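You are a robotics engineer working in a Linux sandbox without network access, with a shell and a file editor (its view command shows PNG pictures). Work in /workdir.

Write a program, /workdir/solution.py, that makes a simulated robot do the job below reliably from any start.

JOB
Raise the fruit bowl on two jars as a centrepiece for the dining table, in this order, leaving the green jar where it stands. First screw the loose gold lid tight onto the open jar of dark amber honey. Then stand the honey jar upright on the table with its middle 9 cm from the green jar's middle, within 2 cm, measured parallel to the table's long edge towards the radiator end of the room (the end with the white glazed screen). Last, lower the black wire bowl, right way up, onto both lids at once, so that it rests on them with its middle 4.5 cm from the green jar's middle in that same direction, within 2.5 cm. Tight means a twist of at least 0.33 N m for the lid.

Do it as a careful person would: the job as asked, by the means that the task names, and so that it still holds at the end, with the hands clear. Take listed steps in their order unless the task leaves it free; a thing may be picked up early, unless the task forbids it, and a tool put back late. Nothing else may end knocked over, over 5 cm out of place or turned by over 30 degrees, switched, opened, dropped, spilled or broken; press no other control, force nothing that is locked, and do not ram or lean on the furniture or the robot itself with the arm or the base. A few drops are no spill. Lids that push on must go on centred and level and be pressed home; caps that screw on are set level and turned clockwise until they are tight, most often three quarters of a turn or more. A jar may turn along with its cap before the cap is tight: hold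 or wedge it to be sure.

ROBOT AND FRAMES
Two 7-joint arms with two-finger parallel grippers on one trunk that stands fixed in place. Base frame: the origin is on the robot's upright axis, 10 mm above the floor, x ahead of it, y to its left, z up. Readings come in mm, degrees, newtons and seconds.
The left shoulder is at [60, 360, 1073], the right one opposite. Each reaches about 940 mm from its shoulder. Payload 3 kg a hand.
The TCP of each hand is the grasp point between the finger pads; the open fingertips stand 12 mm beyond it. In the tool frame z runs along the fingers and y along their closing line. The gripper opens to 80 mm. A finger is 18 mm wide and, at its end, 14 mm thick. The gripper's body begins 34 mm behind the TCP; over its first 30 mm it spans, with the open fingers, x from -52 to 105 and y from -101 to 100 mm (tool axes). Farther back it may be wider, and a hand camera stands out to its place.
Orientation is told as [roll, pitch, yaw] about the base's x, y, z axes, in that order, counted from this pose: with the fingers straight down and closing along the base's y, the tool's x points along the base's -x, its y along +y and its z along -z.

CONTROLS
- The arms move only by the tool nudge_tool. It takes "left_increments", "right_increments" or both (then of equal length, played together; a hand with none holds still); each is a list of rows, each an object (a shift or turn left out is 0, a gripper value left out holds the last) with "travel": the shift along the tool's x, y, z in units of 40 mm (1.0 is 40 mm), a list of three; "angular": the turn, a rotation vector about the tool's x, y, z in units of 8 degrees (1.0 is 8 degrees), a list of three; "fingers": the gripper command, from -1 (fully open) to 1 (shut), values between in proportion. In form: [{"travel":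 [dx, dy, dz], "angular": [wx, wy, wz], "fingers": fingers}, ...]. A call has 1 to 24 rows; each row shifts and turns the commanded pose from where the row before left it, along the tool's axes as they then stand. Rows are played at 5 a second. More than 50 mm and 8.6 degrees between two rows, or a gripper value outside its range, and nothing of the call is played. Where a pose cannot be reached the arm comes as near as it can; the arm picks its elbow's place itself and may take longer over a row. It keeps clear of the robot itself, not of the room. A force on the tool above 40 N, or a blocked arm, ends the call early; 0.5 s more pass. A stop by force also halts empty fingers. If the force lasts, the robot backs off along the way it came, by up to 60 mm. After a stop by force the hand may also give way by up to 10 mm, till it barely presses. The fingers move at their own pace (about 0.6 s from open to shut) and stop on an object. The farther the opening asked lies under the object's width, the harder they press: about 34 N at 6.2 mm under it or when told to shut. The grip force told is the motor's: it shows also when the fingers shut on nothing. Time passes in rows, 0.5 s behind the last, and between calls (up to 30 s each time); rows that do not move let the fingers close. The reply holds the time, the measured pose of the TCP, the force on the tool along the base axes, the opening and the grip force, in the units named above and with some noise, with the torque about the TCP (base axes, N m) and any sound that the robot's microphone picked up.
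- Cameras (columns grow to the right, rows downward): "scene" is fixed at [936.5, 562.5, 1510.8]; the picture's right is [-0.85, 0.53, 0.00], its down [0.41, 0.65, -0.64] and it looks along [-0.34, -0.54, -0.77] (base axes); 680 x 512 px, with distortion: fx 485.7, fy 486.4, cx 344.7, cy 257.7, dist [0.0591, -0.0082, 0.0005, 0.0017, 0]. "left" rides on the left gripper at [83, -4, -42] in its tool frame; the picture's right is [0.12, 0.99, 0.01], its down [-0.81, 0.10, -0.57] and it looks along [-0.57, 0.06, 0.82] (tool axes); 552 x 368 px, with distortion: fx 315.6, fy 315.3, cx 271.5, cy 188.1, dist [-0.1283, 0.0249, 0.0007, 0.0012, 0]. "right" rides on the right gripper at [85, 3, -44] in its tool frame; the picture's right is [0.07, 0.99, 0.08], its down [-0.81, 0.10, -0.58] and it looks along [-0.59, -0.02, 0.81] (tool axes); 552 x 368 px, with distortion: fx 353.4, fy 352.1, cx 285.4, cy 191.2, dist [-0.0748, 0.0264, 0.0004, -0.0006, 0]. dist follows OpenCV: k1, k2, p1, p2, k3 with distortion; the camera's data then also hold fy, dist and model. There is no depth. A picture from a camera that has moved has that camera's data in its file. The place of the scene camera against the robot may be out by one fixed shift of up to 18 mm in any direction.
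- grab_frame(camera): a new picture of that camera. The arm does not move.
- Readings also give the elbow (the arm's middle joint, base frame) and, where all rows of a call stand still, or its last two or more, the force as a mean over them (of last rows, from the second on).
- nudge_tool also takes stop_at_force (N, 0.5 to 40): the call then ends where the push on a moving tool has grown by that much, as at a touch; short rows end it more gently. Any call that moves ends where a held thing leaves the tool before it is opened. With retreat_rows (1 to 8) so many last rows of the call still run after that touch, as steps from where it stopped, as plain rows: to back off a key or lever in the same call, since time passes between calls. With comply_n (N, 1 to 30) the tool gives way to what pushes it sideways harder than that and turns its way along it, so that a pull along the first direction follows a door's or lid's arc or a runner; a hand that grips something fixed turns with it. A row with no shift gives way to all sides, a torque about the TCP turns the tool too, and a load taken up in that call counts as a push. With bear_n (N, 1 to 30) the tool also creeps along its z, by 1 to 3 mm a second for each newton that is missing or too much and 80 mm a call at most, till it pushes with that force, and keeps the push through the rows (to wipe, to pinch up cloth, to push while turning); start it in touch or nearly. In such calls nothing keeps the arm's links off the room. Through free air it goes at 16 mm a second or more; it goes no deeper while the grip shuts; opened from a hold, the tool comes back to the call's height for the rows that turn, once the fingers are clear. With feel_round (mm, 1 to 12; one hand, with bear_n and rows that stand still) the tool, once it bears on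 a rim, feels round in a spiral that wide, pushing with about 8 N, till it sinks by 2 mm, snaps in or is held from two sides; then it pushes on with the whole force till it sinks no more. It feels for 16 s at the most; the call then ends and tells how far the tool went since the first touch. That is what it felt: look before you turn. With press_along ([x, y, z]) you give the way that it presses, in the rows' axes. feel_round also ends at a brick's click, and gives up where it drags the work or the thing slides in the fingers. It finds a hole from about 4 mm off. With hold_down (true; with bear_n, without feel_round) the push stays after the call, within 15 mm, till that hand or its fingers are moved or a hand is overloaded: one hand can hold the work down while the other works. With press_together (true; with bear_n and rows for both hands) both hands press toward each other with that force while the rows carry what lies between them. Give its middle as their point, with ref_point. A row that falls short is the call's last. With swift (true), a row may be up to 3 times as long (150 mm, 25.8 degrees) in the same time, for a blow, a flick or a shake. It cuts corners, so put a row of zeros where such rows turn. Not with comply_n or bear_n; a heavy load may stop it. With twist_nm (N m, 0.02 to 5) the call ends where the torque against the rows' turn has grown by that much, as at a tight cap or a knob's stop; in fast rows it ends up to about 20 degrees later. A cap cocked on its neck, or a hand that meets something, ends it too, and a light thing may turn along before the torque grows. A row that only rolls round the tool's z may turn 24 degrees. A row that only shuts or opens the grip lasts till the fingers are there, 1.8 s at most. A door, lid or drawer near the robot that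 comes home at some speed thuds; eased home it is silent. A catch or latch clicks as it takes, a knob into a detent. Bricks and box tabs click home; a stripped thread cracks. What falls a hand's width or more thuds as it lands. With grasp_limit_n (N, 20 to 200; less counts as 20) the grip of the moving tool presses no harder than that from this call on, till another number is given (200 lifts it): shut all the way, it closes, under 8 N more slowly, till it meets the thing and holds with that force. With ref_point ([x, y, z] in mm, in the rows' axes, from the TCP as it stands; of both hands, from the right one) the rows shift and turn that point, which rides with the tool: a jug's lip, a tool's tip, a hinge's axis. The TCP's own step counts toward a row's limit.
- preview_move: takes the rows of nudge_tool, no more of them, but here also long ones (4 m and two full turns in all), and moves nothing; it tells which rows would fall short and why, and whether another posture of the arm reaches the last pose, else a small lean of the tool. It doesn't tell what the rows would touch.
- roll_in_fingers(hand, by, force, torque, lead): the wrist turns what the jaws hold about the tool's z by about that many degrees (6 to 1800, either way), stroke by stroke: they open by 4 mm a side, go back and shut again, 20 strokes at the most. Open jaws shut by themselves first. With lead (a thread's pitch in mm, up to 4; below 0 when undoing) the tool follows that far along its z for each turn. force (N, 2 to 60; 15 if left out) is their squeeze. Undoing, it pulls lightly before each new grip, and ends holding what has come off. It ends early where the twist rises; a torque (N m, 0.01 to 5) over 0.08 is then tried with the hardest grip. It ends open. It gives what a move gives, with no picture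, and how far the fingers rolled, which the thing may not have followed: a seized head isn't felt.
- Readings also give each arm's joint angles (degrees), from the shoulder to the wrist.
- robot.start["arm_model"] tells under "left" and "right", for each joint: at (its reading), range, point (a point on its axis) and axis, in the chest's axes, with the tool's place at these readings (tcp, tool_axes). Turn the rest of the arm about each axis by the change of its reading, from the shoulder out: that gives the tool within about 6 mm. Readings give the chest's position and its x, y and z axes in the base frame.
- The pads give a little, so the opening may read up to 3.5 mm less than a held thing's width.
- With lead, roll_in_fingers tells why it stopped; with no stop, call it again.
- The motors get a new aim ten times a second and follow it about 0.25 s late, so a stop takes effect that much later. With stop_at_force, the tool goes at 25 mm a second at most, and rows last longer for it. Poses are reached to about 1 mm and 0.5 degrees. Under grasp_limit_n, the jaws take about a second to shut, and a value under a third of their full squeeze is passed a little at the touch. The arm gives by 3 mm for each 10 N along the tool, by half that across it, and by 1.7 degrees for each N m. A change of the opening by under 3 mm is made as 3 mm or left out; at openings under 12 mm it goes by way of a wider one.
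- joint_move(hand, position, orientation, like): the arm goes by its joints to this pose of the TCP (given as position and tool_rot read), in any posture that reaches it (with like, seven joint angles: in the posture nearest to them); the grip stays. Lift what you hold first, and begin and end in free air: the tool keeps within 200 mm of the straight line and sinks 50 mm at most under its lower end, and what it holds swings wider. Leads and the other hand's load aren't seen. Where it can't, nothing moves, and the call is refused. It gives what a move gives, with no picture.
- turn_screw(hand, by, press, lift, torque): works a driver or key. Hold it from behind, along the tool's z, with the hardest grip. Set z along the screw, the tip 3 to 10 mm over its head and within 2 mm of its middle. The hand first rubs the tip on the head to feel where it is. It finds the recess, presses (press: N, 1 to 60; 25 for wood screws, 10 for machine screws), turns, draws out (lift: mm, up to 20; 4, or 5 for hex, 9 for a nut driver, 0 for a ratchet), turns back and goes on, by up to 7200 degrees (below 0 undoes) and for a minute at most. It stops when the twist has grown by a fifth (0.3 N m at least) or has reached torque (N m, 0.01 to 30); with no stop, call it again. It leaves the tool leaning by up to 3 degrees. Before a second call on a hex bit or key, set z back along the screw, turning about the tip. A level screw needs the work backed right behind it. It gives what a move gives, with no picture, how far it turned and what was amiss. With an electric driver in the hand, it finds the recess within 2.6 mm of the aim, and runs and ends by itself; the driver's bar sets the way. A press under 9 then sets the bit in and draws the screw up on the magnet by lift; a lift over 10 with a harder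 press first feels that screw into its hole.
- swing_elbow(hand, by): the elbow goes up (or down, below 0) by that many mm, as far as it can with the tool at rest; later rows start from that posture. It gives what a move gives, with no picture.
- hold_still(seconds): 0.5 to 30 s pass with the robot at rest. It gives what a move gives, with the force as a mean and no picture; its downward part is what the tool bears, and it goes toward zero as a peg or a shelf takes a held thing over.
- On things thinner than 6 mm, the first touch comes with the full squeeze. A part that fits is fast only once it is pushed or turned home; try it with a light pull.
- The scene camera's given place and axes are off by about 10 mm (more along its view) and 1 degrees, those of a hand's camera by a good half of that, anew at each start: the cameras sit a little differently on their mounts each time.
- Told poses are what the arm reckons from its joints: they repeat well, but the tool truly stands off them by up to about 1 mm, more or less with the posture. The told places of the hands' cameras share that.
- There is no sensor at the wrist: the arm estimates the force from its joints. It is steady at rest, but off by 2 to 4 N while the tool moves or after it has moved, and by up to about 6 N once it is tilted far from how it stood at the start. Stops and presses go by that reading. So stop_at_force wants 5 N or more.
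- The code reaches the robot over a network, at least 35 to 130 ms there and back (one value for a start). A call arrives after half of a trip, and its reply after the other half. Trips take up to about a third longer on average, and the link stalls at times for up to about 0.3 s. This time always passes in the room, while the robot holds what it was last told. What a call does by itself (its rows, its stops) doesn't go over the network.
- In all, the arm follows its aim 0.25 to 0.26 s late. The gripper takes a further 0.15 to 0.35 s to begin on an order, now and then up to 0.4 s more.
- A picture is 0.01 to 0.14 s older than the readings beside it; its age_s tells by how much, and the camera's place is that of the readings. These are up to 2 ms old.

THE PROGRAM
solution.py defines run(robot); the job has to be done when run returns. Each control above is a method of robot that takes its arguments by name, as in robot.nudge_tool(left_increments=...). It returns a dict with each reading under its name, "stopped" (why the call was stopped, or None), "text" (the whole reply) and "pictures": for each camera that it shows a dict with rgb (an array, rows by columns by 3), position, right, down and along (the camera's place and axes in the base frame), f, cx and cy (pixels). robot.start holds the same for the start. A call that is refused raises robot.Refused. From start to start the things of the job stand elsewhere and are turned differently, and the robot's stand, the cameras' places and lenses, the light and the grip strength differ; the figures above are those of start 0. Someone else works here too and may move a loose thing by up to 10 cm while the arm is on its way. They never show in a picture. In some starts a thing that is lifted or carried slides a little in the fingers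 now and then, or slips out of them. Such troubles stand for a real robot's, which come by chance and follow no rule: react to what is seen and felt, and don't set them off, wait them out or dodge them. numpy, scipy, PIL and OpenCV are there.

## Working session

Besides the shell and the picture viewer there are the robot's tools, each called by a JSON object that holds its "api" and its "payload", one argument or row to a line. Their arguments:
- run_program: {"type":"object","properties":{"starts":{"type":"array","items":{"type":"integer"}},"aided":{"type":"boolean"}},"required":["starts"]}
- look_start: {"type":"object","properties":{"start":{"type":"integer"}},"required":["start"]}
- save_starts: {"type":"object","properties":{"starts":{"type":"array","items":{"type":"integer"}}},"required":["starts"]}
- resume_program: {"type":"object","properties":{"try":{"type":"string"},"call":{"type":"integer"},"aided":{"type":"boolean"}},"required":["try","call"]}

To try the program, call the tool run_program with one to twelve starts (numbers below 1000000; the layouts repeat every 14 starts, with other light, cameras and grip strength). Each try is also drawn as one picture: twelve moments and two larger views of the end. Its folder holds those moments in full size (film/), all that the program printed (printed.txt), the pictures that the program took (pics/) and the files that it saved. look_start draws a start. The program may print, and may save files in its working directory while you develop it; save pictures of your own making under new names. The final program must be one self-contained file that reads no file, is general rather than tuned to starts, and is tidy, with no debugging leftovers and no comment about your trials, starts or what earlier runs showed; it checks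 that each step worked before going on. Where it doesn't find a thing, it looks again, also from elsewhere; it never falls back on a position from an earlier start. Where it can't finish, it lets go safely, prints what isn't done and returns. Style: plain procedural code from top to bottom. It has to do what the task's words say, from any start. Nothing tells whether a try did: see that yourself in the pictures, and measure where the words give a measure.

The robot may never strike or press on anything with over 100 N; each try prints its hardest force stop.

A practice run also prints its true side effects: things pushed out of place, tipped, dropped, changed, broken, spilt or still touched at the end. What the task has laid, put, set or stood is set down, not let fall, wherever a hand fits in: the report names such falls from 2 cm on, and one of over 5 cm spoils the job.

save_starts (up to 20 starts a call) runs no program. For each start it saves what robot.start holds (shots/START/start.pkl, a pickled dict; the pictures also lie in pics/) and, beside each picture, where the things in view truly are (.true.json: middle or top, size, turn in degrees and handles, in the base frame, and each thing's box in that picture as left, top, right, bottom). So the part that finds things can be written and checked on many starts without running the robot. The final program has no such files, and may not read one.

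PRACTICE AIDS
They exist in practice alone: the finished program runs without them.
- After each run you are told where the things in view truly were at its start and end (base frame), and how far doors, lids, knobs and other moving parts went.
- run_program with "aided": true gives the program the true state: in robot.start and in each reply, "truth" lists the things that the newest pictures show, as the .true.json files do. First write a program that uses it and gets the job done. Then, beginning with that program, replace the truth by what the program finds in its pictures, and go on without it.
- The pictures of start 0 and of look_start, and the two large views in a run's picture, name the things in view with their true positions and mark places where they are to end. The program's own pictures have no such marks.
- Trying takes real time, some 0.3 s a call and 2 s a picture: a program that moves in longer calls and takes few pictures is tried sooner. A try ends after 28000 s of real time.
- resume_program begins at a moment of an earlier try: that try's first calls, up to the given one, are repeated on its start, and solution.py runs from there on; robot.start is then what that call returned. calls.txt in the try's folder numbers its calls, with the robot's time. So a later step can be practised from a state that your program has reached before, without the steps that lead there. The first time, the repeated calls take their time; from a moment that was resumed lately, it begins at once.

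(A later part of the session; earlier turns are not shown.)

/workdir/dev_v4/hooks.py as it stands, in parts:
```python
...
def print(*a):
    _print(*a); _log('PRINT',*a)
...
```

{"api": "run_program", "payload": {
  "starts": [1400,1401,1402,1403,1404,1405,1406,1407,1408,1409,1410,1411]
}}

```text
start 1400: the program ran to its end; ended at 481 s after 323 calls; force stops 0; side effects: none; picture: runs/043_start1400/film.png
truly, at the start (base frame, mm): honey jar middle [660.0, -70.0, 773.0], turned 165.0 degrees; dining table top [665.0, 36.0, 725.0], turned -175.0 degrees; wire fruit bowl middle [660.0, 212.0, 762.0], turned -73.0 degrees; jar of pesto middle [728.0, 28.0, 775.0], turned -175.0 degrees; lid middle [698.0, -232.0, 732.0], turned -175.0 degrees
truly, at the end (base frame, mm): honey jar middle [736.0, -62.0, 773.0], turned 113.0 degrees; wire fruit bowl middle [732.0, -17.0, 862.0], turned -74.0 degrees; ramekin middle [777.0, -519.0, 748.0], turned -140.0 degrees
The lid is tight: it took a twist of about 1.0 N m.
The honey jar stands 0 mm from its place.
The bowl rests on both lids, 1 mm from its place.
The centrepiece stands.

start 1401: the program ran to its end; ended at 575 s after 382 calls; force stops 0; side effects: none; picture: runs/043_start1401/film.png
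truly, at the start (base frame, mm): honey jar middle [627.0, -80.0, 782.0], turned -3.0 degrees; dining table top [708.0, 71.0, 734.0], turned -173.0 degrees; wire fruit bowl middle [651.0, 412.0, 770.0], turned -172.0 degrees; lid middle [749.0, -196.0, 741.0], turned -173.0 degrees; jar of pesto middle [793.0, -35.0, 784.0], turned -173.0 degrees
truly, at the end (base frame, mm): honey jar middle [803.0, -124.0, 782.0], turned -47.0 degrees; dining table top [708.0, 71.0, 734.0], turned -173.0 degrees; wire fruit bowl middle [796.0, -83.0, 870.0], turned -160.0 degrees; ramekin middle [733.0, -464.0, 756.0], turned 169.0 degrees
The lid is tight: it took a twist of about 0.8 N m.
stand_honey_jar: stopped in row 11 (right hand): the held thing left the tool; the commanded pose is now the measured one
The honey jar stands 1 mm from its place.
The bowl rests on both lids, 2 mm from its place.
The centrepiece stands.

start 1402: the program ran to its end; ended at 500 s after 332 calls; force stops 0; side effects: none; picture: runs/043_start1402/film.png
truly, at the start (base frame, mm): honey jar middle [657.0, -69.0, 783.0], turned -71.0 degrees; dining table top [702.0, 76.0, 735.0], turned -173.0 degrees; wire fruit bowl middle [753.0, 217.0, 772.0], turned -85.0 degrees; lid middle [743.0, -192.0, 742.0], turned -173.0 degrees; jar of pesto middle [819.0, -148.0, 785.0], turned -173.0 degrees; ramekin middle [799.0, -415.0, 758.0], turned 174.0 degrees
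truly, at the end (base frame, mm): honey jar middle [830.0, -237.0, 783.0], turned -119.0 degrees; dining table top [702.0, 76.0, 735.0], turned -173.0 degrees; wire fruit bowl middle [825.0, -194.0, 872.0], turned -75.0 degrees
The lid is tight: it took a twist of about 0.8 N m.
The honey jar stands 1 mm from its place.
The bowl rests on both lids, 1 mm from its place.
The centrepiece stands.

start 1403: the program ran to its end; ended at 570 s after 375 calls; force stops 0; side effects: none; picture: runs/043_start1403/film.png
truly, at the start (base frame, mm): honey jar middle [534.0, -283.0, 776.0], turned 5.0 degrees; dining table top [653.0, -54.0, 728.0], turned 178.0 degrees; wire fruit bowl middle [771.0, 172.0, 765.0], turned 2.0 degrees; lid middle [653.0, -324.0, 735.0], turned 178.0 degrees; ramekin middle [633.0, -624.0, 750.0], turned 161.0 degrees; jar of pesto middle [687.0, -133.0, 778.0], turned 178.0 degrees
truly, at the end (base frame, mm): honey jar middle [685.0, -223.0, 776.0], turned -31.0 degrees; wire fruit bowl middle [682.0, -182.0, 864.0], turned 2.0 degrees; ramekin middle [633.0, -624.0, 750.0], turned 161.0 degrees; lid middle [685.0, -223.0, 820.0], turned -132.0 degrees
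The lid is tight: it took a twist of about 1.1 N m.
stand_honey_jar: stopped in row 5 (right hand): the held thing left the tool; the commanded pose is now the measured one
stand_honey_jar: stopped in row 4 (right hand): the held thing left the tool; the commanded pose is now the measured one
The honey jar stands 1 mm from its place.
The bowl rests on both lids, 2 mm from its place.
The centrepiece stands.

start 1404: the program ran to its end; ended at 590 s after 402 calls; force stops 0; side effects: none; picture: runs/043_start1404/film.png
truly, at the start (base frame, mm): honey jar middle [570.0, 21.0, 786.0], turned -108.0 degrees; dining table top [676.0, 60.0, 738.0], turned 180.0 degrees; wire fruit bowl middle [710.0, 298.0, 774.0], turned -83.0 degrees; lid middle [686.0, -210.0, 745.0], turned 180.0 degrees; jar of pesto middle [724.0, 27.0, 788.0], turned 180.0 degrees; ramekin middle [676.0, -440.0, 760.0], turned 130.0 degrees
truly, at the end (base frame, mm): honey jar middle [723.0, -63.0, 786.0], turned -155.0 degrees; dining table top [676.0, 60.0, 738.0], turned 180.0 degrees; wire fruit bowl middle [723.0, -20.0, 874.0], turned -76.0 degrees; ramekin middle [676.0, -440.0, 760.0], turned 130.0 degrees
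tighten_lid: stopped in row 4 (right hand): the held thing left the tool; the commanded pose is now the measured one
The lid is tight: it took a twist of about 0.9 N m.
The honey jar stands 1 mm from its place.
The bowl rests on both lids, 0 mm from its place.
The centrepiece stands.

start 1405: the program ran to its end; ended at 536 s after 354 calls; force stops 0; side effects: none; picture: runs/043_start1405/film.png
truly, at the start (base frame, mm): honey jar middle [669.0, -111.0, 780.0], turned -104.0 degrees; dining table top [696.0, 28.0, 732.0], turned -176.0 degrees; wire fruit bowl middle [777.0, 388.0, 770.0], turned -86.0 degrees; lid middle [723.0, -241.0, 739.0], turned -176.0 degrees; jar of pesto middle [758.0, -86.0, 782.0], turned -176.0 degrees
truly, at the end (base frame, mm): honey jar middle [764.0, -176.0, 780.0], turned -149.0 degrees; wire fruit bowl middle [759.0, -133.0, 869.0], turned -76.0 degrees; ramekin middle [793.0, -535.0, 755.0], turned -142.0 degrees
The lid is tight: it took a twist of about 0.9 N m.
The honey jar stands 2 mm from its place.
The bowl rests on both lids, 3 mm from its place.
The centrepiece stands.

start 1406: the program ran to its end; ended at 510 s after 341 calls; force stops 0; side effects: none; picture: runs/043_start1406/film.png
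truly, at the start (base frame, mm): honey jar middle [594.0, -171.0, 776.0], turned 81.0 degrees; dining table top [678.0, 87.0, 728.0], turned -178.0 degrees; wire fruit bowl middle [677.0, 404.0, 765.0], turned -174.0 degrees; ramekin middle [701.0, -389.0, 751.0], turned 137.0 degrees; lid middle [700.0, -182.0, 735.0], turned -178.0 degrees; jar of pesto middle [686.0, 39.0, 778.0], turned -178.0 degrees
truly, at the end (base frame, mm): honey jar middle [692.0, -50.0, 776.0], turned 36.0 degrees; wire fruit bowl middle [687.0, -9.0, 865.0], turned -165.0 degrees; ramekin middle [701.0, -389.0, 751.0], turned 137.0 degrees
The lid is tight: it took a twist of about 1.0 N m.
The honey jar stands 2 mm from its place.
The bowl rests on both lids, 3 mm from its place.
The centrepiece stands.

start 1407: the program ran to its end; ended at 541 s after 357 calls; force stops 0; side effects: none; picture: runs/043_start1407/film.png
truly, at the start (base frame, mm): honey jar middle [559.0, 29.0, 791.0], turned 86.0 degrees; dining table top [655.0, 109.0, 743.0], turned -173.0 degrees; wire fruit bowl middle [636.0, 419.0, 780.0], turned 95.0 degrees; jar of pesto middle [665.0, -7.0, 793.0], turned -173.0 degrees; lid middle [697.0, -158.0, 750.0], turned -173.0 degrees; ramekin middle [767.0, -383.0, 766.0], turned -175.0 degrees; spotted candle middle [951.0, 421.0, 888.0], turned -173.0 degrees
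truly, at the end (base frame, mm): honey jar middle [677.0, -96.0, 791.0], turned 39.0 degrees; wire fruit bowl middle [671.0, -55.0, 880.0], turned 105.0 degrees; ramekin middle [767.0, -383.0, 766.0], turned -175.0 degrees
The lid is tight: it took a twist of about 0.9 N m.
The honey jar stands 1 mm from its place.
The bowl rests on both lids, 5 mm from its place.
The centrepiece stands.

start 1408: the program ran to its end; ended at 489 s after 325 calls; force stops 0; side effects: none; picture: runs/043_start1408/film.png
truly, at the start (base frame, mm): honey jar middle [669.0, -84.0, 775.0], turned -2.0 degrees; dining table top [686.0, 19.0, 727.0], turned 177.0 degrees; wire fruit bowl middle [714.0, 281.0, 764.0], turned 177.0 degrees; lid middle [682.0, -251.0, 734.0], turned 177.0 degrees; jar of pesto middle [794.0, -94.0, 777.0], turned 177.0 degrees; ramekin middle [689.0, -557.0, 750.0], turned 125.0 degrees
truly, at the end (base frame, mm): honey jar middle [789.0, -184.0, 775.0], turned -47.0 degrees; dining table top [686.0, 19.0, 727.0], turned 177.0 degrees; wire fruit bowl middle [790.0, -141.0, 864.0], turned 175.0 degrees; ramekin middle [689.0, -557.0, 750.0], turned 125.0 degrees
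The lid is tight: it took a twist of about 0.8 N m.
The honey jar stands 1 mm from its place.
The bowl rests on both lids, 2 mm from its place.
The centrepiece stands.

start 1409: the program ran to its end; ended at 571 s after 357 calls; force stops 0; side effects: none; picture: runs/043_start1409/film.png
truly, at the start (base frame, mm): honey jar middle [683.0, -62.0, 788.0], turned -84.0 degrees; dining table top [720.0, 88.0, 740.0], turned -176.0 degrees; wire fruit bowl middle [783.0, 466.0, 776.0], turned -165.0 degrees; jar of pesto middle [756.0, 131.0, 790.0], turned -176.0 degrees; lid middle [748.0, -180.0, 747.0], turned -176.0 degrees; ramekin middle [732.0, -441.0, 762.0], turned -173.0 degrees
truly, at the end (base frame, mm): honey jar middle [761.0, 41.0, 788.0], turned -135.0 degrees; dining table top [720.0, 88.0, 740.0], turned -176.0 degrees; wire fruit bowl middle [755.0, 85.0, 876.0], turned -165.0 degrees; ramekin middle [732.0, -441.0, 762.0], turned -173.0 degrees
The lid is tight: it took a twist of about 0.9 N m.
The honey jar stands 1 mm from its place.
The bowl rests on both lids, 3 mm from its place.
The centrepiece stands.

start 1410: the program ran to its end; ended at 626 s after 431 calls; force stops 0; side effects: none; picture: runs/043_start1410/film.png
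truly, at the start (base frame, mm): honey jar middle [642.0, -59.0, 774.0], turned -156.0 degrees; dining table top [657.0, 94.0, 726.0], turned -173.0 degrees; wire fruit bowl middle [729.0, 480.0, 764.0], turned -78.0 degrees; lid middle [698.0, -173.0, 733.0], turned -173.0 degrees; jar of pesto middle [740.0, -62.0, 776.0], turned -173.0 degrees; spotted candle middle [954.0, 404.0, 871.0], turned -173.0 degrees; ramekin middle [783.0, -382.0, 749.0], turned -179.0 degrees; amber candlestick middle [954.0, 404.0, 756.0], turned -173.0 degrees; table runner middle [981.0, 131.0, 726.0], its own corners [[1059.0, 895.0, 697.0], [737.0, 855.0, 694.0], [898.0, -623.0, 700.0], [1221.0, -592.0, 705.0]], 100% lying open; terracotta wine cooler middle [1054.0, 280.0, 818.0], turned -78.0 degrees
truly, at the end (base frame, mm): honey jar middle [749.0, -152.0, 774.0], turned 150.0 degrees; dining table top [657.0, 94.0, 726.0], turned -173.0 degrees; wire fruit bowl middle [746.0, -104.0, 863.0], turned -75.0 degrees
The lid is tight: it took a twist of about 0.9 N m.
The honey jar stands 0 mm from its place.
The bowl rests on both lids, 3 mm from its place.
The centrepiece stands.

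start 1411: the program ran to its end; ended at 498 s after 324 calls; force stops 0; side effects: none; picture: runs/043_start1411/film.png
truly, at the start (base frame, mm): honey jar middle [640.0, -131.0, 774.0], turned -173.0 degrees; dining table top [694.0, 92.0, 726.0], turned -175.0 degrees; wire fruit bowl middle [764.0, 239.0, 762.0], turned 179.0 degrees; lid middle [728.0, -176.0, 733.0], turned -175.0 degrees; ramekin middle [816.0, -428.0, 748.0], turned -121.0 degrees; jar of pesto middle [806.0, -3.0, 776.0], turned -175.0 degrees
truly, at the end (base frame, mm): honey jar middle [814.0, -91.0, 774.0], turned 135.0 degrees; dining table top [694.0, 92.0, 726.0], turned -175.0 degrees; wire fruit bowl middle [805.0, -54.0, 862.0], turned 170.0 degrees
The lid is tight: it took a twist of about 0.9 N m.
The honey jar stands 1 mm from its place.
The bowl rests on both lids, 7 mm from its place.
The centrepiece stands.
```

```bash
cd /workdir && cat > tmp/meas.py <<'EOF'
import numpy as np,sys
def show(rows):
    for s,yaw,tz,g,h,b in rows:
        a=np.radians(yaw+180); d=np.array([np.sin(a),-np.cos(a)]); n=np.array([np.cos(a),np.sin(a)])
        H=np.subtract(h[:2],g); B=np.subtract(b[:2],g)
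        print(s,'honey along %.0f across %.0f z+%d | bowl along %.0f across %.0f z+%d'%(H@d,H@n,h[2]-tz,B@d,B@n,b[2]-tz))
EOF
python3 - <<'EOF'
exec(open('/workdir/tmp/meas.py').read())
show([(1400,-175,725,(728,28),(736,-62,773),(732,-17,862)),(1401,-173,734,(793,-35),(803,-124,782),(796,-83,870)),(1402,-173,735,(819,-148),(830,-237,783),(825,-194,872)),(1403,178,728,(687,-133),(685,-223,776),(682,-182,864)),(1404,180,738,(724,27),(723,-63,786),(723,-20,874)),(1405,-176,732,(758,-86),(764,-176,780),(759,-133,869)),(1406,-178,728,(686,39),(692,-50,776),(687,-9,865)),(1407,-173,743,(665,-7),(677,-96,791),(671,-55,880)),(1408,177,727,(794,-94),(789,-184,775),(790,-141,864)),(1409,-176,740,(756,131),(761,41,788),(755,85,876)),(1410,-173,726,(740,-62),(749,-152,774),(746,-104,863)),(1411,-175,726,(806,-3),(814,-91,774),(805,-54,862))])
EOF
```

```text
1400 honey along 90 across 0 z+48 | bowl along 45 across 0 z+137
1401 honey along 90 across -1 z+48 | bowl along 48 across -3 z+136
1402 honey along 90 across 0 z+48 | bowl along 46 across 0 z+137
1403 honey along 90 across 1 z+48 | bowl along 49 across -3 z+136
1404 honey along 90 across -1 z+48 | bowl along 47 across -1 z+136
1405 honey along 90 across -0 z+48 | bowl along 47 across -2 z+137
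1406 honey along 89 across 3 z+48 | bowl along 48 across -1 z+137
1407 honey along 90 across 1 z+48 | bowl along 48 across 0 z+137
1408 honey along 90 across -0 z+48 | bowl along 47 across -2 z+137
1409 honey along 90 across -1 z+48 | bowl along 46 across -4 z+136
1410 honey along 90 across -2 z+48 | bowl along 42 across 1 z+137
1411 honey along 88 across 0 z+48 | bowl along 51 across -5 z+136
```

View /workdir/runs/043_start1411/film.png

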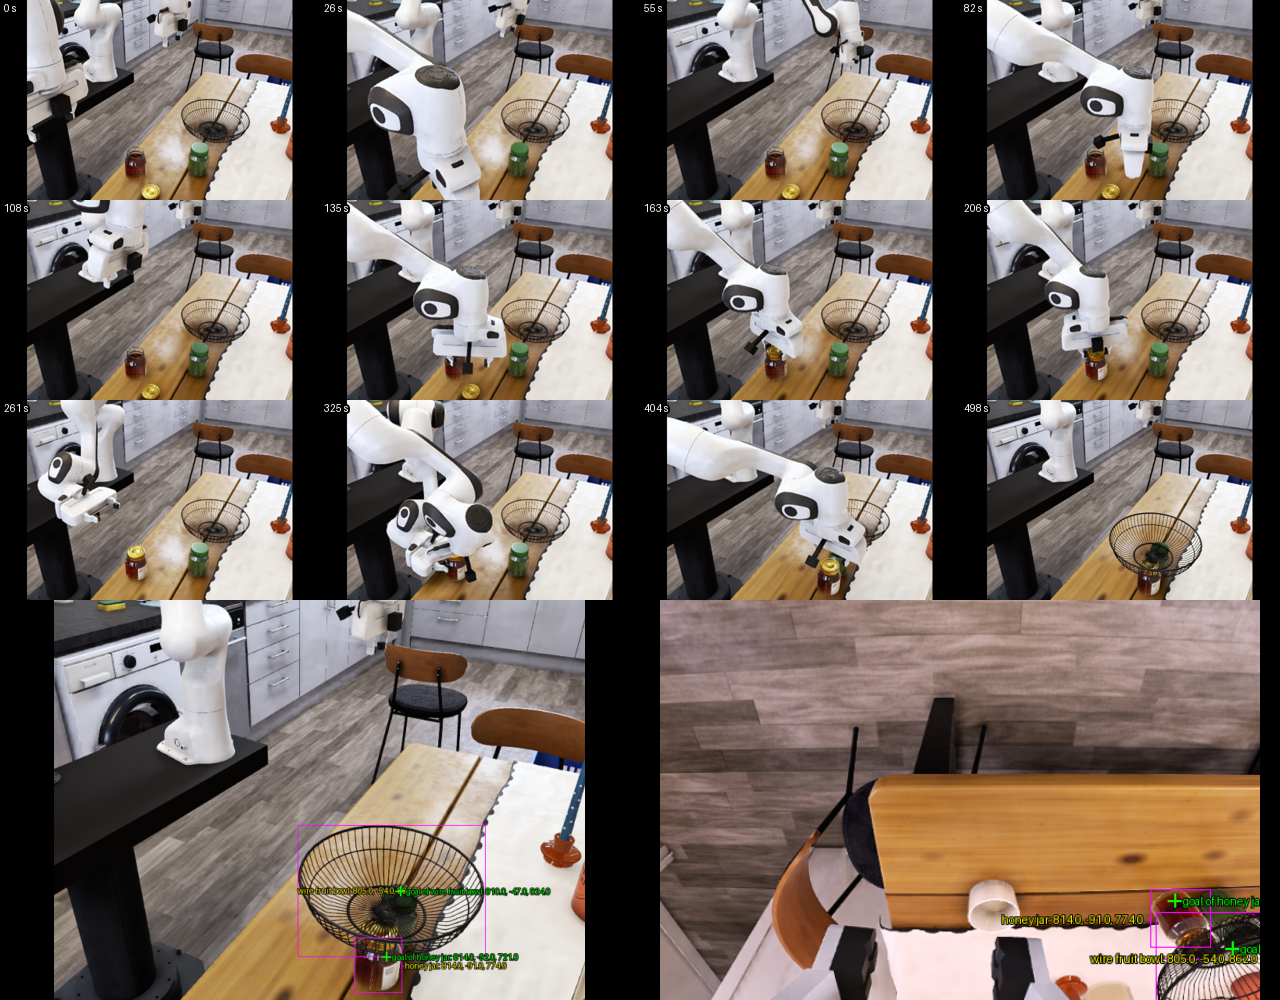

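{"api": "run_program", "payload": {
  "starts": [1412,1413,52001,52002,52003,52004,52005,52006,52007,52008,52009,52010]
}}

```text
start 1412: the program ran to its end; ended at 502 s after 334 calls; force stops 0; side effects: none; picture: runs/044_start1412/film.png
truly, at the start (base frame, mm): honey jar middle [571.0, -208.0, 775.0], turned 65.0 degrees; dining table top [689.0, 21.0, 727.0], turned 177.0 degrees; wire fruit bowl middle [662.0, 199.0, 763.0], turned 87.0 degrees; jar of pesto middle [789.0, -19.0, 777.0], turned 177.0 degrees; lid middle [685.0, -249.0, 734.0], turned 177.0 degrees; spotted candle middle [1032.0, 279.0, 871.0], turned 177.0 degrees; ramekin middle [644.0, -499.0, 749.0], turned -170.0 degrees
truly, at the end (base frame, mm): honey jar middle [786.0, -109.0, 775.0], turned 6.0 degrees; dining table top [689.0, 21.0, 727.0], turned 177.0 degrees; wire fruit bowl middle [786.0, -66.0, 863.0], turned 77.0 degrees; ramekin middle [644.0, -499.0, 749.0], turned -170.0 degrees
The lid is tight: it took a twist of about 1.0 N m.
The honey jar stands 1 mm from its place.
The bowl rests on both lids, 2 mm from its place.
The centrepiece stands.

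start 1413: the program ran to its end; ended at 564 s after 385 calls; force stops 0; side effects: none; picture: runs/044_start1413/film.png
truly, at the start (base frame, mm): honey jar middle [654.0, -65.0, 782.0], turned -96.0 degrees; dining table top [693.0, 36.0, 734.0], turned -179.0 degrees; wire fruit bowl middle [747.0, 422.0, 771.0], turned 140.0 degrees; jar of pesto middle [750.0, 110.0, 784.0], turned -179.0 degrees; lid middle [710.0, -234.0, 741.0], turned -179.0 degrees; ramekin middle [686.0, -454.0, 757.0], turned 146.0 degrees
truly, at the end (base frame, mm): honey jar middle [752.0, 21.0, 782.0], turned -150.0 degrees; dining table top [693.0, 36.0, 734.0], turned -179.0 degrees; wire fruit bowl middle [750.0, 64.0, 871.0], turned 135.0 degrees; ramekin middle [686.0, -454.0, 757.0], turned 146.0 degrees
The lid is tight: it took a twist of about 0.8 N m.
The honey jar stands 1 mm from its place.
The bowl rests on both lids, 1 mm from its place.
The centrepiece stands.

start 52001: the program ran to its end; ended at 575 s after 397 calls; force stops 0; side effects: none; picture: runs/044_start52001/film.png
truly, at the start (base frame, mm): honey jar middle [669.0, -111.0, 780.0], turned -104.0 degrees; dining table top [696.0, 28.0, 732.0], turned -176.0 degrees; wire fruit bowl middle [777.0, 388.0, 770.0], turned -86.0 degrees; lid middle [723.0, -241.0, 739.0], turned -176.0 degrees; jar of pesto middle [758.0, -86.0, 782.0], turned -176.0 degrees; ramekin middle [792.0, -535.0, 755.0], turned -142.0 degrees
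truly, at the end (base frame, mm): honey jar middle [762.0, -175.0, 780.0], turned -166.0 degrees; dining table top [696.0, 28.0, 732.0], turned -176.0 degrees; wire fruit bowl middle [761.0, -131.0, 869.0], turned -75.0 degrees; ramekin middle [792.0, -535.0, 755.0], turned -142.0 degrees
The lid is tight: it took a twist of about 0.8 N m.
The honey jar stands 2 mm from its place.
The bowl rests on both lids, 1 mm from its place.
The centrepiece stands.

start 52002: the program ran to its end; ended at 518 s after 338 calls; force stops 0; side effects: none; picture: runs/044_start52002/film.png
truly, at the start (base frame, mm): honey jar middle [594.0, -171.0, 776.0], turned 81.0 degrees; dining table top [678.0, 87.0, 728.0], turned -178.0 degrees; wire fruit bowl middle [677.0, 404.0, 765.0], turned -174.0 degrees; jar of pesto middle [686.0, 39.0, 778.0], turned -178.0 degrees; ramekin middle [701.0, -389.0, 751.0], turned 137.0 degrees; lid middle [700.0, -182.0, 735.0], turned -178.0 degrees; spotted candle middle [996.0, 376.0, 873.0], turned -178.0 degrees
truly, at the end (base frame, mm): honey jar middle [691.0, -52.0, 776.0], turned 33.0 degrees; dining table top [678.0, 87.0, 728.0], turned -178.0 degrees; wire fruit bowl middle [685.0, -11.0, 865.0], turned -165.0 degrees; ramekin middle [701.0, -389.0, 751.0], turned 137.0 degrees
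The lid is tight: it took a twist of about 1.1 N m.
The honey jar stands 1 mm from its place.
The bowl rests on both lids, 2 mm from its place.
The centrepiece stands.

start 52003: the program ran to its end; ended at 613 s after 429 calls; force stops 0; side effects: none; picture: runs/044_start52003/film.png
truly, at the start (base frame, mm): honey jar middle [559.0, 29.0, 791.0], turned 86.0 degrees; dining table top [655.0, 109.0, 743.0], turned -173.0 degrees; wire fruit bowl middle [636.0, 419.0, 780.0], turned 95.0 degrees; jar of pesto middle [665.0, -7.0, 793.0], turned -173.0 degrees; lid middle [697.0, -158.0, 750.0], turned -173.0 degrees
truly, at the end (base frame, mm): honey jar middle [675.0, -96.0, 791.0], turned 41.0 degrees; dining table top [655.0, 109.0, 743.0], turned -173.0 degrees; wire fruit bowl middle [669.0, -55.0, 880.0], turned 104.0 degrees; ramekin middle [767.0, -383.0, 766.0], turned -175.0 degrees
tighten_lid: stopped in row 4 (right hand): the held thing left the tool; the commanded pose is now the measured one
The lid is tight: it took a twist of about 0.8 N m.
The honey jar stands 1 mm from its place.
The bowl rests on both lids, 3 mm from its place.
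The centrepiece stands.

start 52004: the program ran to its end; ended at 531 s after 346 calls; force stops 0; side effects: none; picture: runs/044_start52004/film.png
truly, at the start (base frame, mm): honey jar middle [669.0, -84.0, 775.0], turned -2.0 degrees; dining table top [686.0, 19.0, 727.0], turned 177.0 degrees; wire fruit bowl middle [714.0, 281.0, 764.0], turned 177.0 degrees; lid middle [682.0, -251.0, 734.0], turned 177.0 degrees; jar of pesto middle [794.0, -94.0, 777.0], turned 177.0 degrees
truly, at the end (base frame, mm): honey jar middle [790.0, -183.0, 775.0], turned -45.0 degrees; dining table top [686.0, 19.0, 727.0], turned 177.0 degrees; wire fruit bowl middle [790.0, -142.0, 864.0], turned 175.0 degrees; ramekin middle [689.0, -557.0, 750.0], turned 125.0 degrees
The lid is tight: it took a twist of about 1.0 N m.
The honey jar stands 1 mm from its place.
The bowl rests on both lids, 2 mm from its place.
The centrepiece stands.

start 52005: the program ran to its end; ended at 553 s after 363 calls; force stops 0; side effects: none; picture: runs/044_start52005/film.png
truly, at the start (base frame, mm): honey jar middle [683.0, -62.0, 788.0], turned -84.0 degrees; dining table top [720.0, 88.0, 740.0], turned -176.0 degrees; wire fruit bowl middle [783.0, 466.0, 776.0], turned -165.0 degrees; lid middle [748.0, -180.0, 747.0], turned -176.0 degrees; jar of pesto middle [756.0, 131.0, 790.0], turned -176.0 degrees; ramekin middle [732.0, -441.0, 762.0], turned -173.0 degrees
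truly, at the end (base frame, mm): honey jar middle [763.0, 42.0, 788.0], turned -139.0 degrees; dining table top [720.0, 88.0, 740.0], turned -176.0 degrees; wire fruit bowl middle [756.0, 85.0, 876.0], turned -164.0 degrees; ramekin middle [732.0, -441.0, 762.0], turned -173.0 degrees
The lid is tight: it took a twist of about 0.9 N m.
The honey jar stands 1 mm from its place.
The bowl rests on both lids, 4 mm from its place.
The centrepiece stands.

start 52006: the program ran to its end; ended at 623 s after 450 calls; force stops 0; side effects: none; picture: runs/044_start52006/film.png
truly, at the start (base frame, mm): honey jar middle [642.0, -59.0, 774.0], turned -156.0 degrees; dining table top [657.0, 94.0, 726.0], turned -173.0 degrees; wire fruit bowl middle [729.0, 480.0, 764.0], turned -78.0 degrees; lid middle [698.0, -173.0, 733.0], turned -173.0 degrees; ramekin middle [783.0, -382.0, 749.0], turned -179.0 degrees; jar of pesto middle [740.0, -62.0, 776.0], turned -173.0 degrees
truly, at the end (base frame, mm): honey jar middle [751.0, -151.0, 774.0], turned 154.0 degrees; dining table top [657.0, 94.0, 726.0], turned -173.0 degrees; wire fruit bowl middle [744.0, -108.0, 863.0], turned -75.0 degrees
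The lid is tight: it took a twist of about 0.7 N m.
The honey jar stands 0 mm from its place.
The bowl rests on both lids, 0 mm from its place.
The centrepiece stands.

start 52007: the program ran to its end; ended at 495 s after 331 calls; force stops 0; side effects: none; picture: runs/044_start52007/film.png
truly, at the start (base frame, mm): honey jar middle [640.0, -131.0, 774.0], turned -173.0 degrees; dining table top [694.0, 92.0, 726.0], turned -175.0 degrees; wire fruit bowl middle [764.0, 239.0, 762.0], turned 179.0 degrees; lid middle [728.0, -176.0, 733.0], turned -175.0 degrees; jar of pesto middle [806.0, -3.0, 776.0], turned -175.0 degrees
truly, at the end (base frame, mm): honey jar middle [814.0, -92.0, 774.0], turned 136.0 degrees; dining table top [694.0, 92.0, 726.0], turned -175.0 degrees; wire fruit bowl middle [807.0, -51.0, 862.0], turned 170.0 degrees
The lid is tight: it took a twist of about 0.9 N m.
The honey jar stands 1 mm from its place.
The bowl rests on both lids, 4 mm from its place.
The centrepiece stands.

start 52008: the program ran to its end; ended at 488 s after 318 calls; force stops 0; side effects: none; picture: runs/044_start52008/film.png
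truly, at the start (base frame, mm): honey jar middle [571.0, -208.0, 775.0], turned 65.0 degrees; dining table top [689.0, 22.0, 727.0], turned 177.0 degrees; wire fruit bowl middle [662.0, 199.0, 763.0], turned 87.0 degrees; lid middle [685.0, -249.0, 734.0], turned 177.0 degrees; jar of pesto middle [789.0, -19.0, 777.0], turned 177.0 degrees; ramekin middle [644.0, -499.0, 749.0], turned -170.0 degrees; spotted candle middle [1032.0, 280.0, 871.0], turned 177.0 degrees
truly, at the end (base frame, mm): honey jar middle [786.0, -109.0, 775.0], turned 16.0 degrees; dining table top [689.0, 22.0, 727.0], turned 177.0 degrees; wire fruit bowl middle [785.0, -65.0, 863.0], turned 78.0 degrees; ramekin middle [644.0, -499.0, 749.0], turned -170.0 degrees
The lid is tight: it took a twist of about 0.9 N m.
The honey jar stands 1 mm from its place.
The bowl rests on both lids, 1 mm from its place.
The centrepiece stands.

start 52009: the program ran to its end; ended at 535 s after 353 calls; force stops 0; side effects: none; picture: runs/044_start52009/film.png
truly, at the start (base frame, mm): honey jar middle [654.0, -65.0, 782.0], turned -96.0 degrees; dining table top [693.0, 36.0, 734.0], turned -179.0 degrees; wire fruit bowl middle [747.0, 422.0, 771.0], turned 140.0 degrees; lid middle [710.0, -234.0, 741.0], turned -179.0 degrees; jar of pesto middle [750.0, 110.0, 784.0], turned -179.0 degrees
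truly, at the end (base frame, mm): honey jar middle [750.0, 19.0, 782.0], turned -145.0 degrees; dining table top [693.0, 36.0, 734.0], turned -179.0 degrees; wire fruit bowl middle [749.0, 65.0, 871.0], turned 135.0 degrees; ramekin middle [686.0, -454.0, 757.0], turned 146.0 degrees
The lid is tight: it took a twist of about 0.8 N m.
The honey jar stands 2 mm from its place.
The bowl rests on both lids, 1 mm from its place.
The centrepiece stands.

start 52010: the program ran to its end; ended at 518 s after 354 calls; force stops 0; side effects: none; picture: runs/044_start52010/film.png
truly, at the start (base frame, mm): honey jar middle [660.0, -70.0, 773.0], turned 165.0 degrees; dining table top [665.0, 36.0, 725.0], turned -175.0 degrees; wire fruit bowl middle [660.0, 212.0, 762.0], turned -73.0 degrees; lid middle [698.0, -232.0, 732.0], turned -175.0 degrees; jar of pesto middle [728.0, 28.0, 775.0], turned -175.0 degrees
truly, at the end (base frame, mm): honey jar middle [735.0, -62.0, 773.0], turned 109.0 degrees; dining table top [665.0, 36.0, 725.0], turned -175.0 degrees; wire fruit bowl middle [731.0, -18.0, 862.0], turned -75.0 degrees; ramekin middle [777.0, -519.0, 748.0], turned -140.0 degrees
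The lid is tight: it took a twist of about 0.8 N m.
The honey jar stands 1 mm from its place.
The bowl rests on both lids, 1 mm from its place.
The centrepiece stands.
```

```bash
cd /workdir && md5sum solution.py && python3 -m py_compile solution.py && echo compiled && wc -l solution.py && ls -d runs/* | tail -30
```

```text
2757c08c199ca5e9693342ce36ad4a41  solution.py
compiled
1292 solution.py
runs/042_start117
runs/042_start118
runs/042_start120
runs/042_start121
runs/042_start126
runs/042_start128
runs/043_start1400
runs/043_start1401
runs/043_start1402
runs/043_start1403
runs/043_start1404
runs/043_start1405
runs/043_start1406
runs/043_start1407
runs/043_start1408
runs/043_start1409
runs/043_start1410
runs/043_start1411
runs/044_start1412
runs/044_start1413
runs/044_start52001
runs/044_start52002
runs/044_start52003
runs/044_start52004
runs/044_start52005
runs/044_start52006
runs/044_start52007
runs/044_start52008
runs/044_start52009
runs/044_start52010
```

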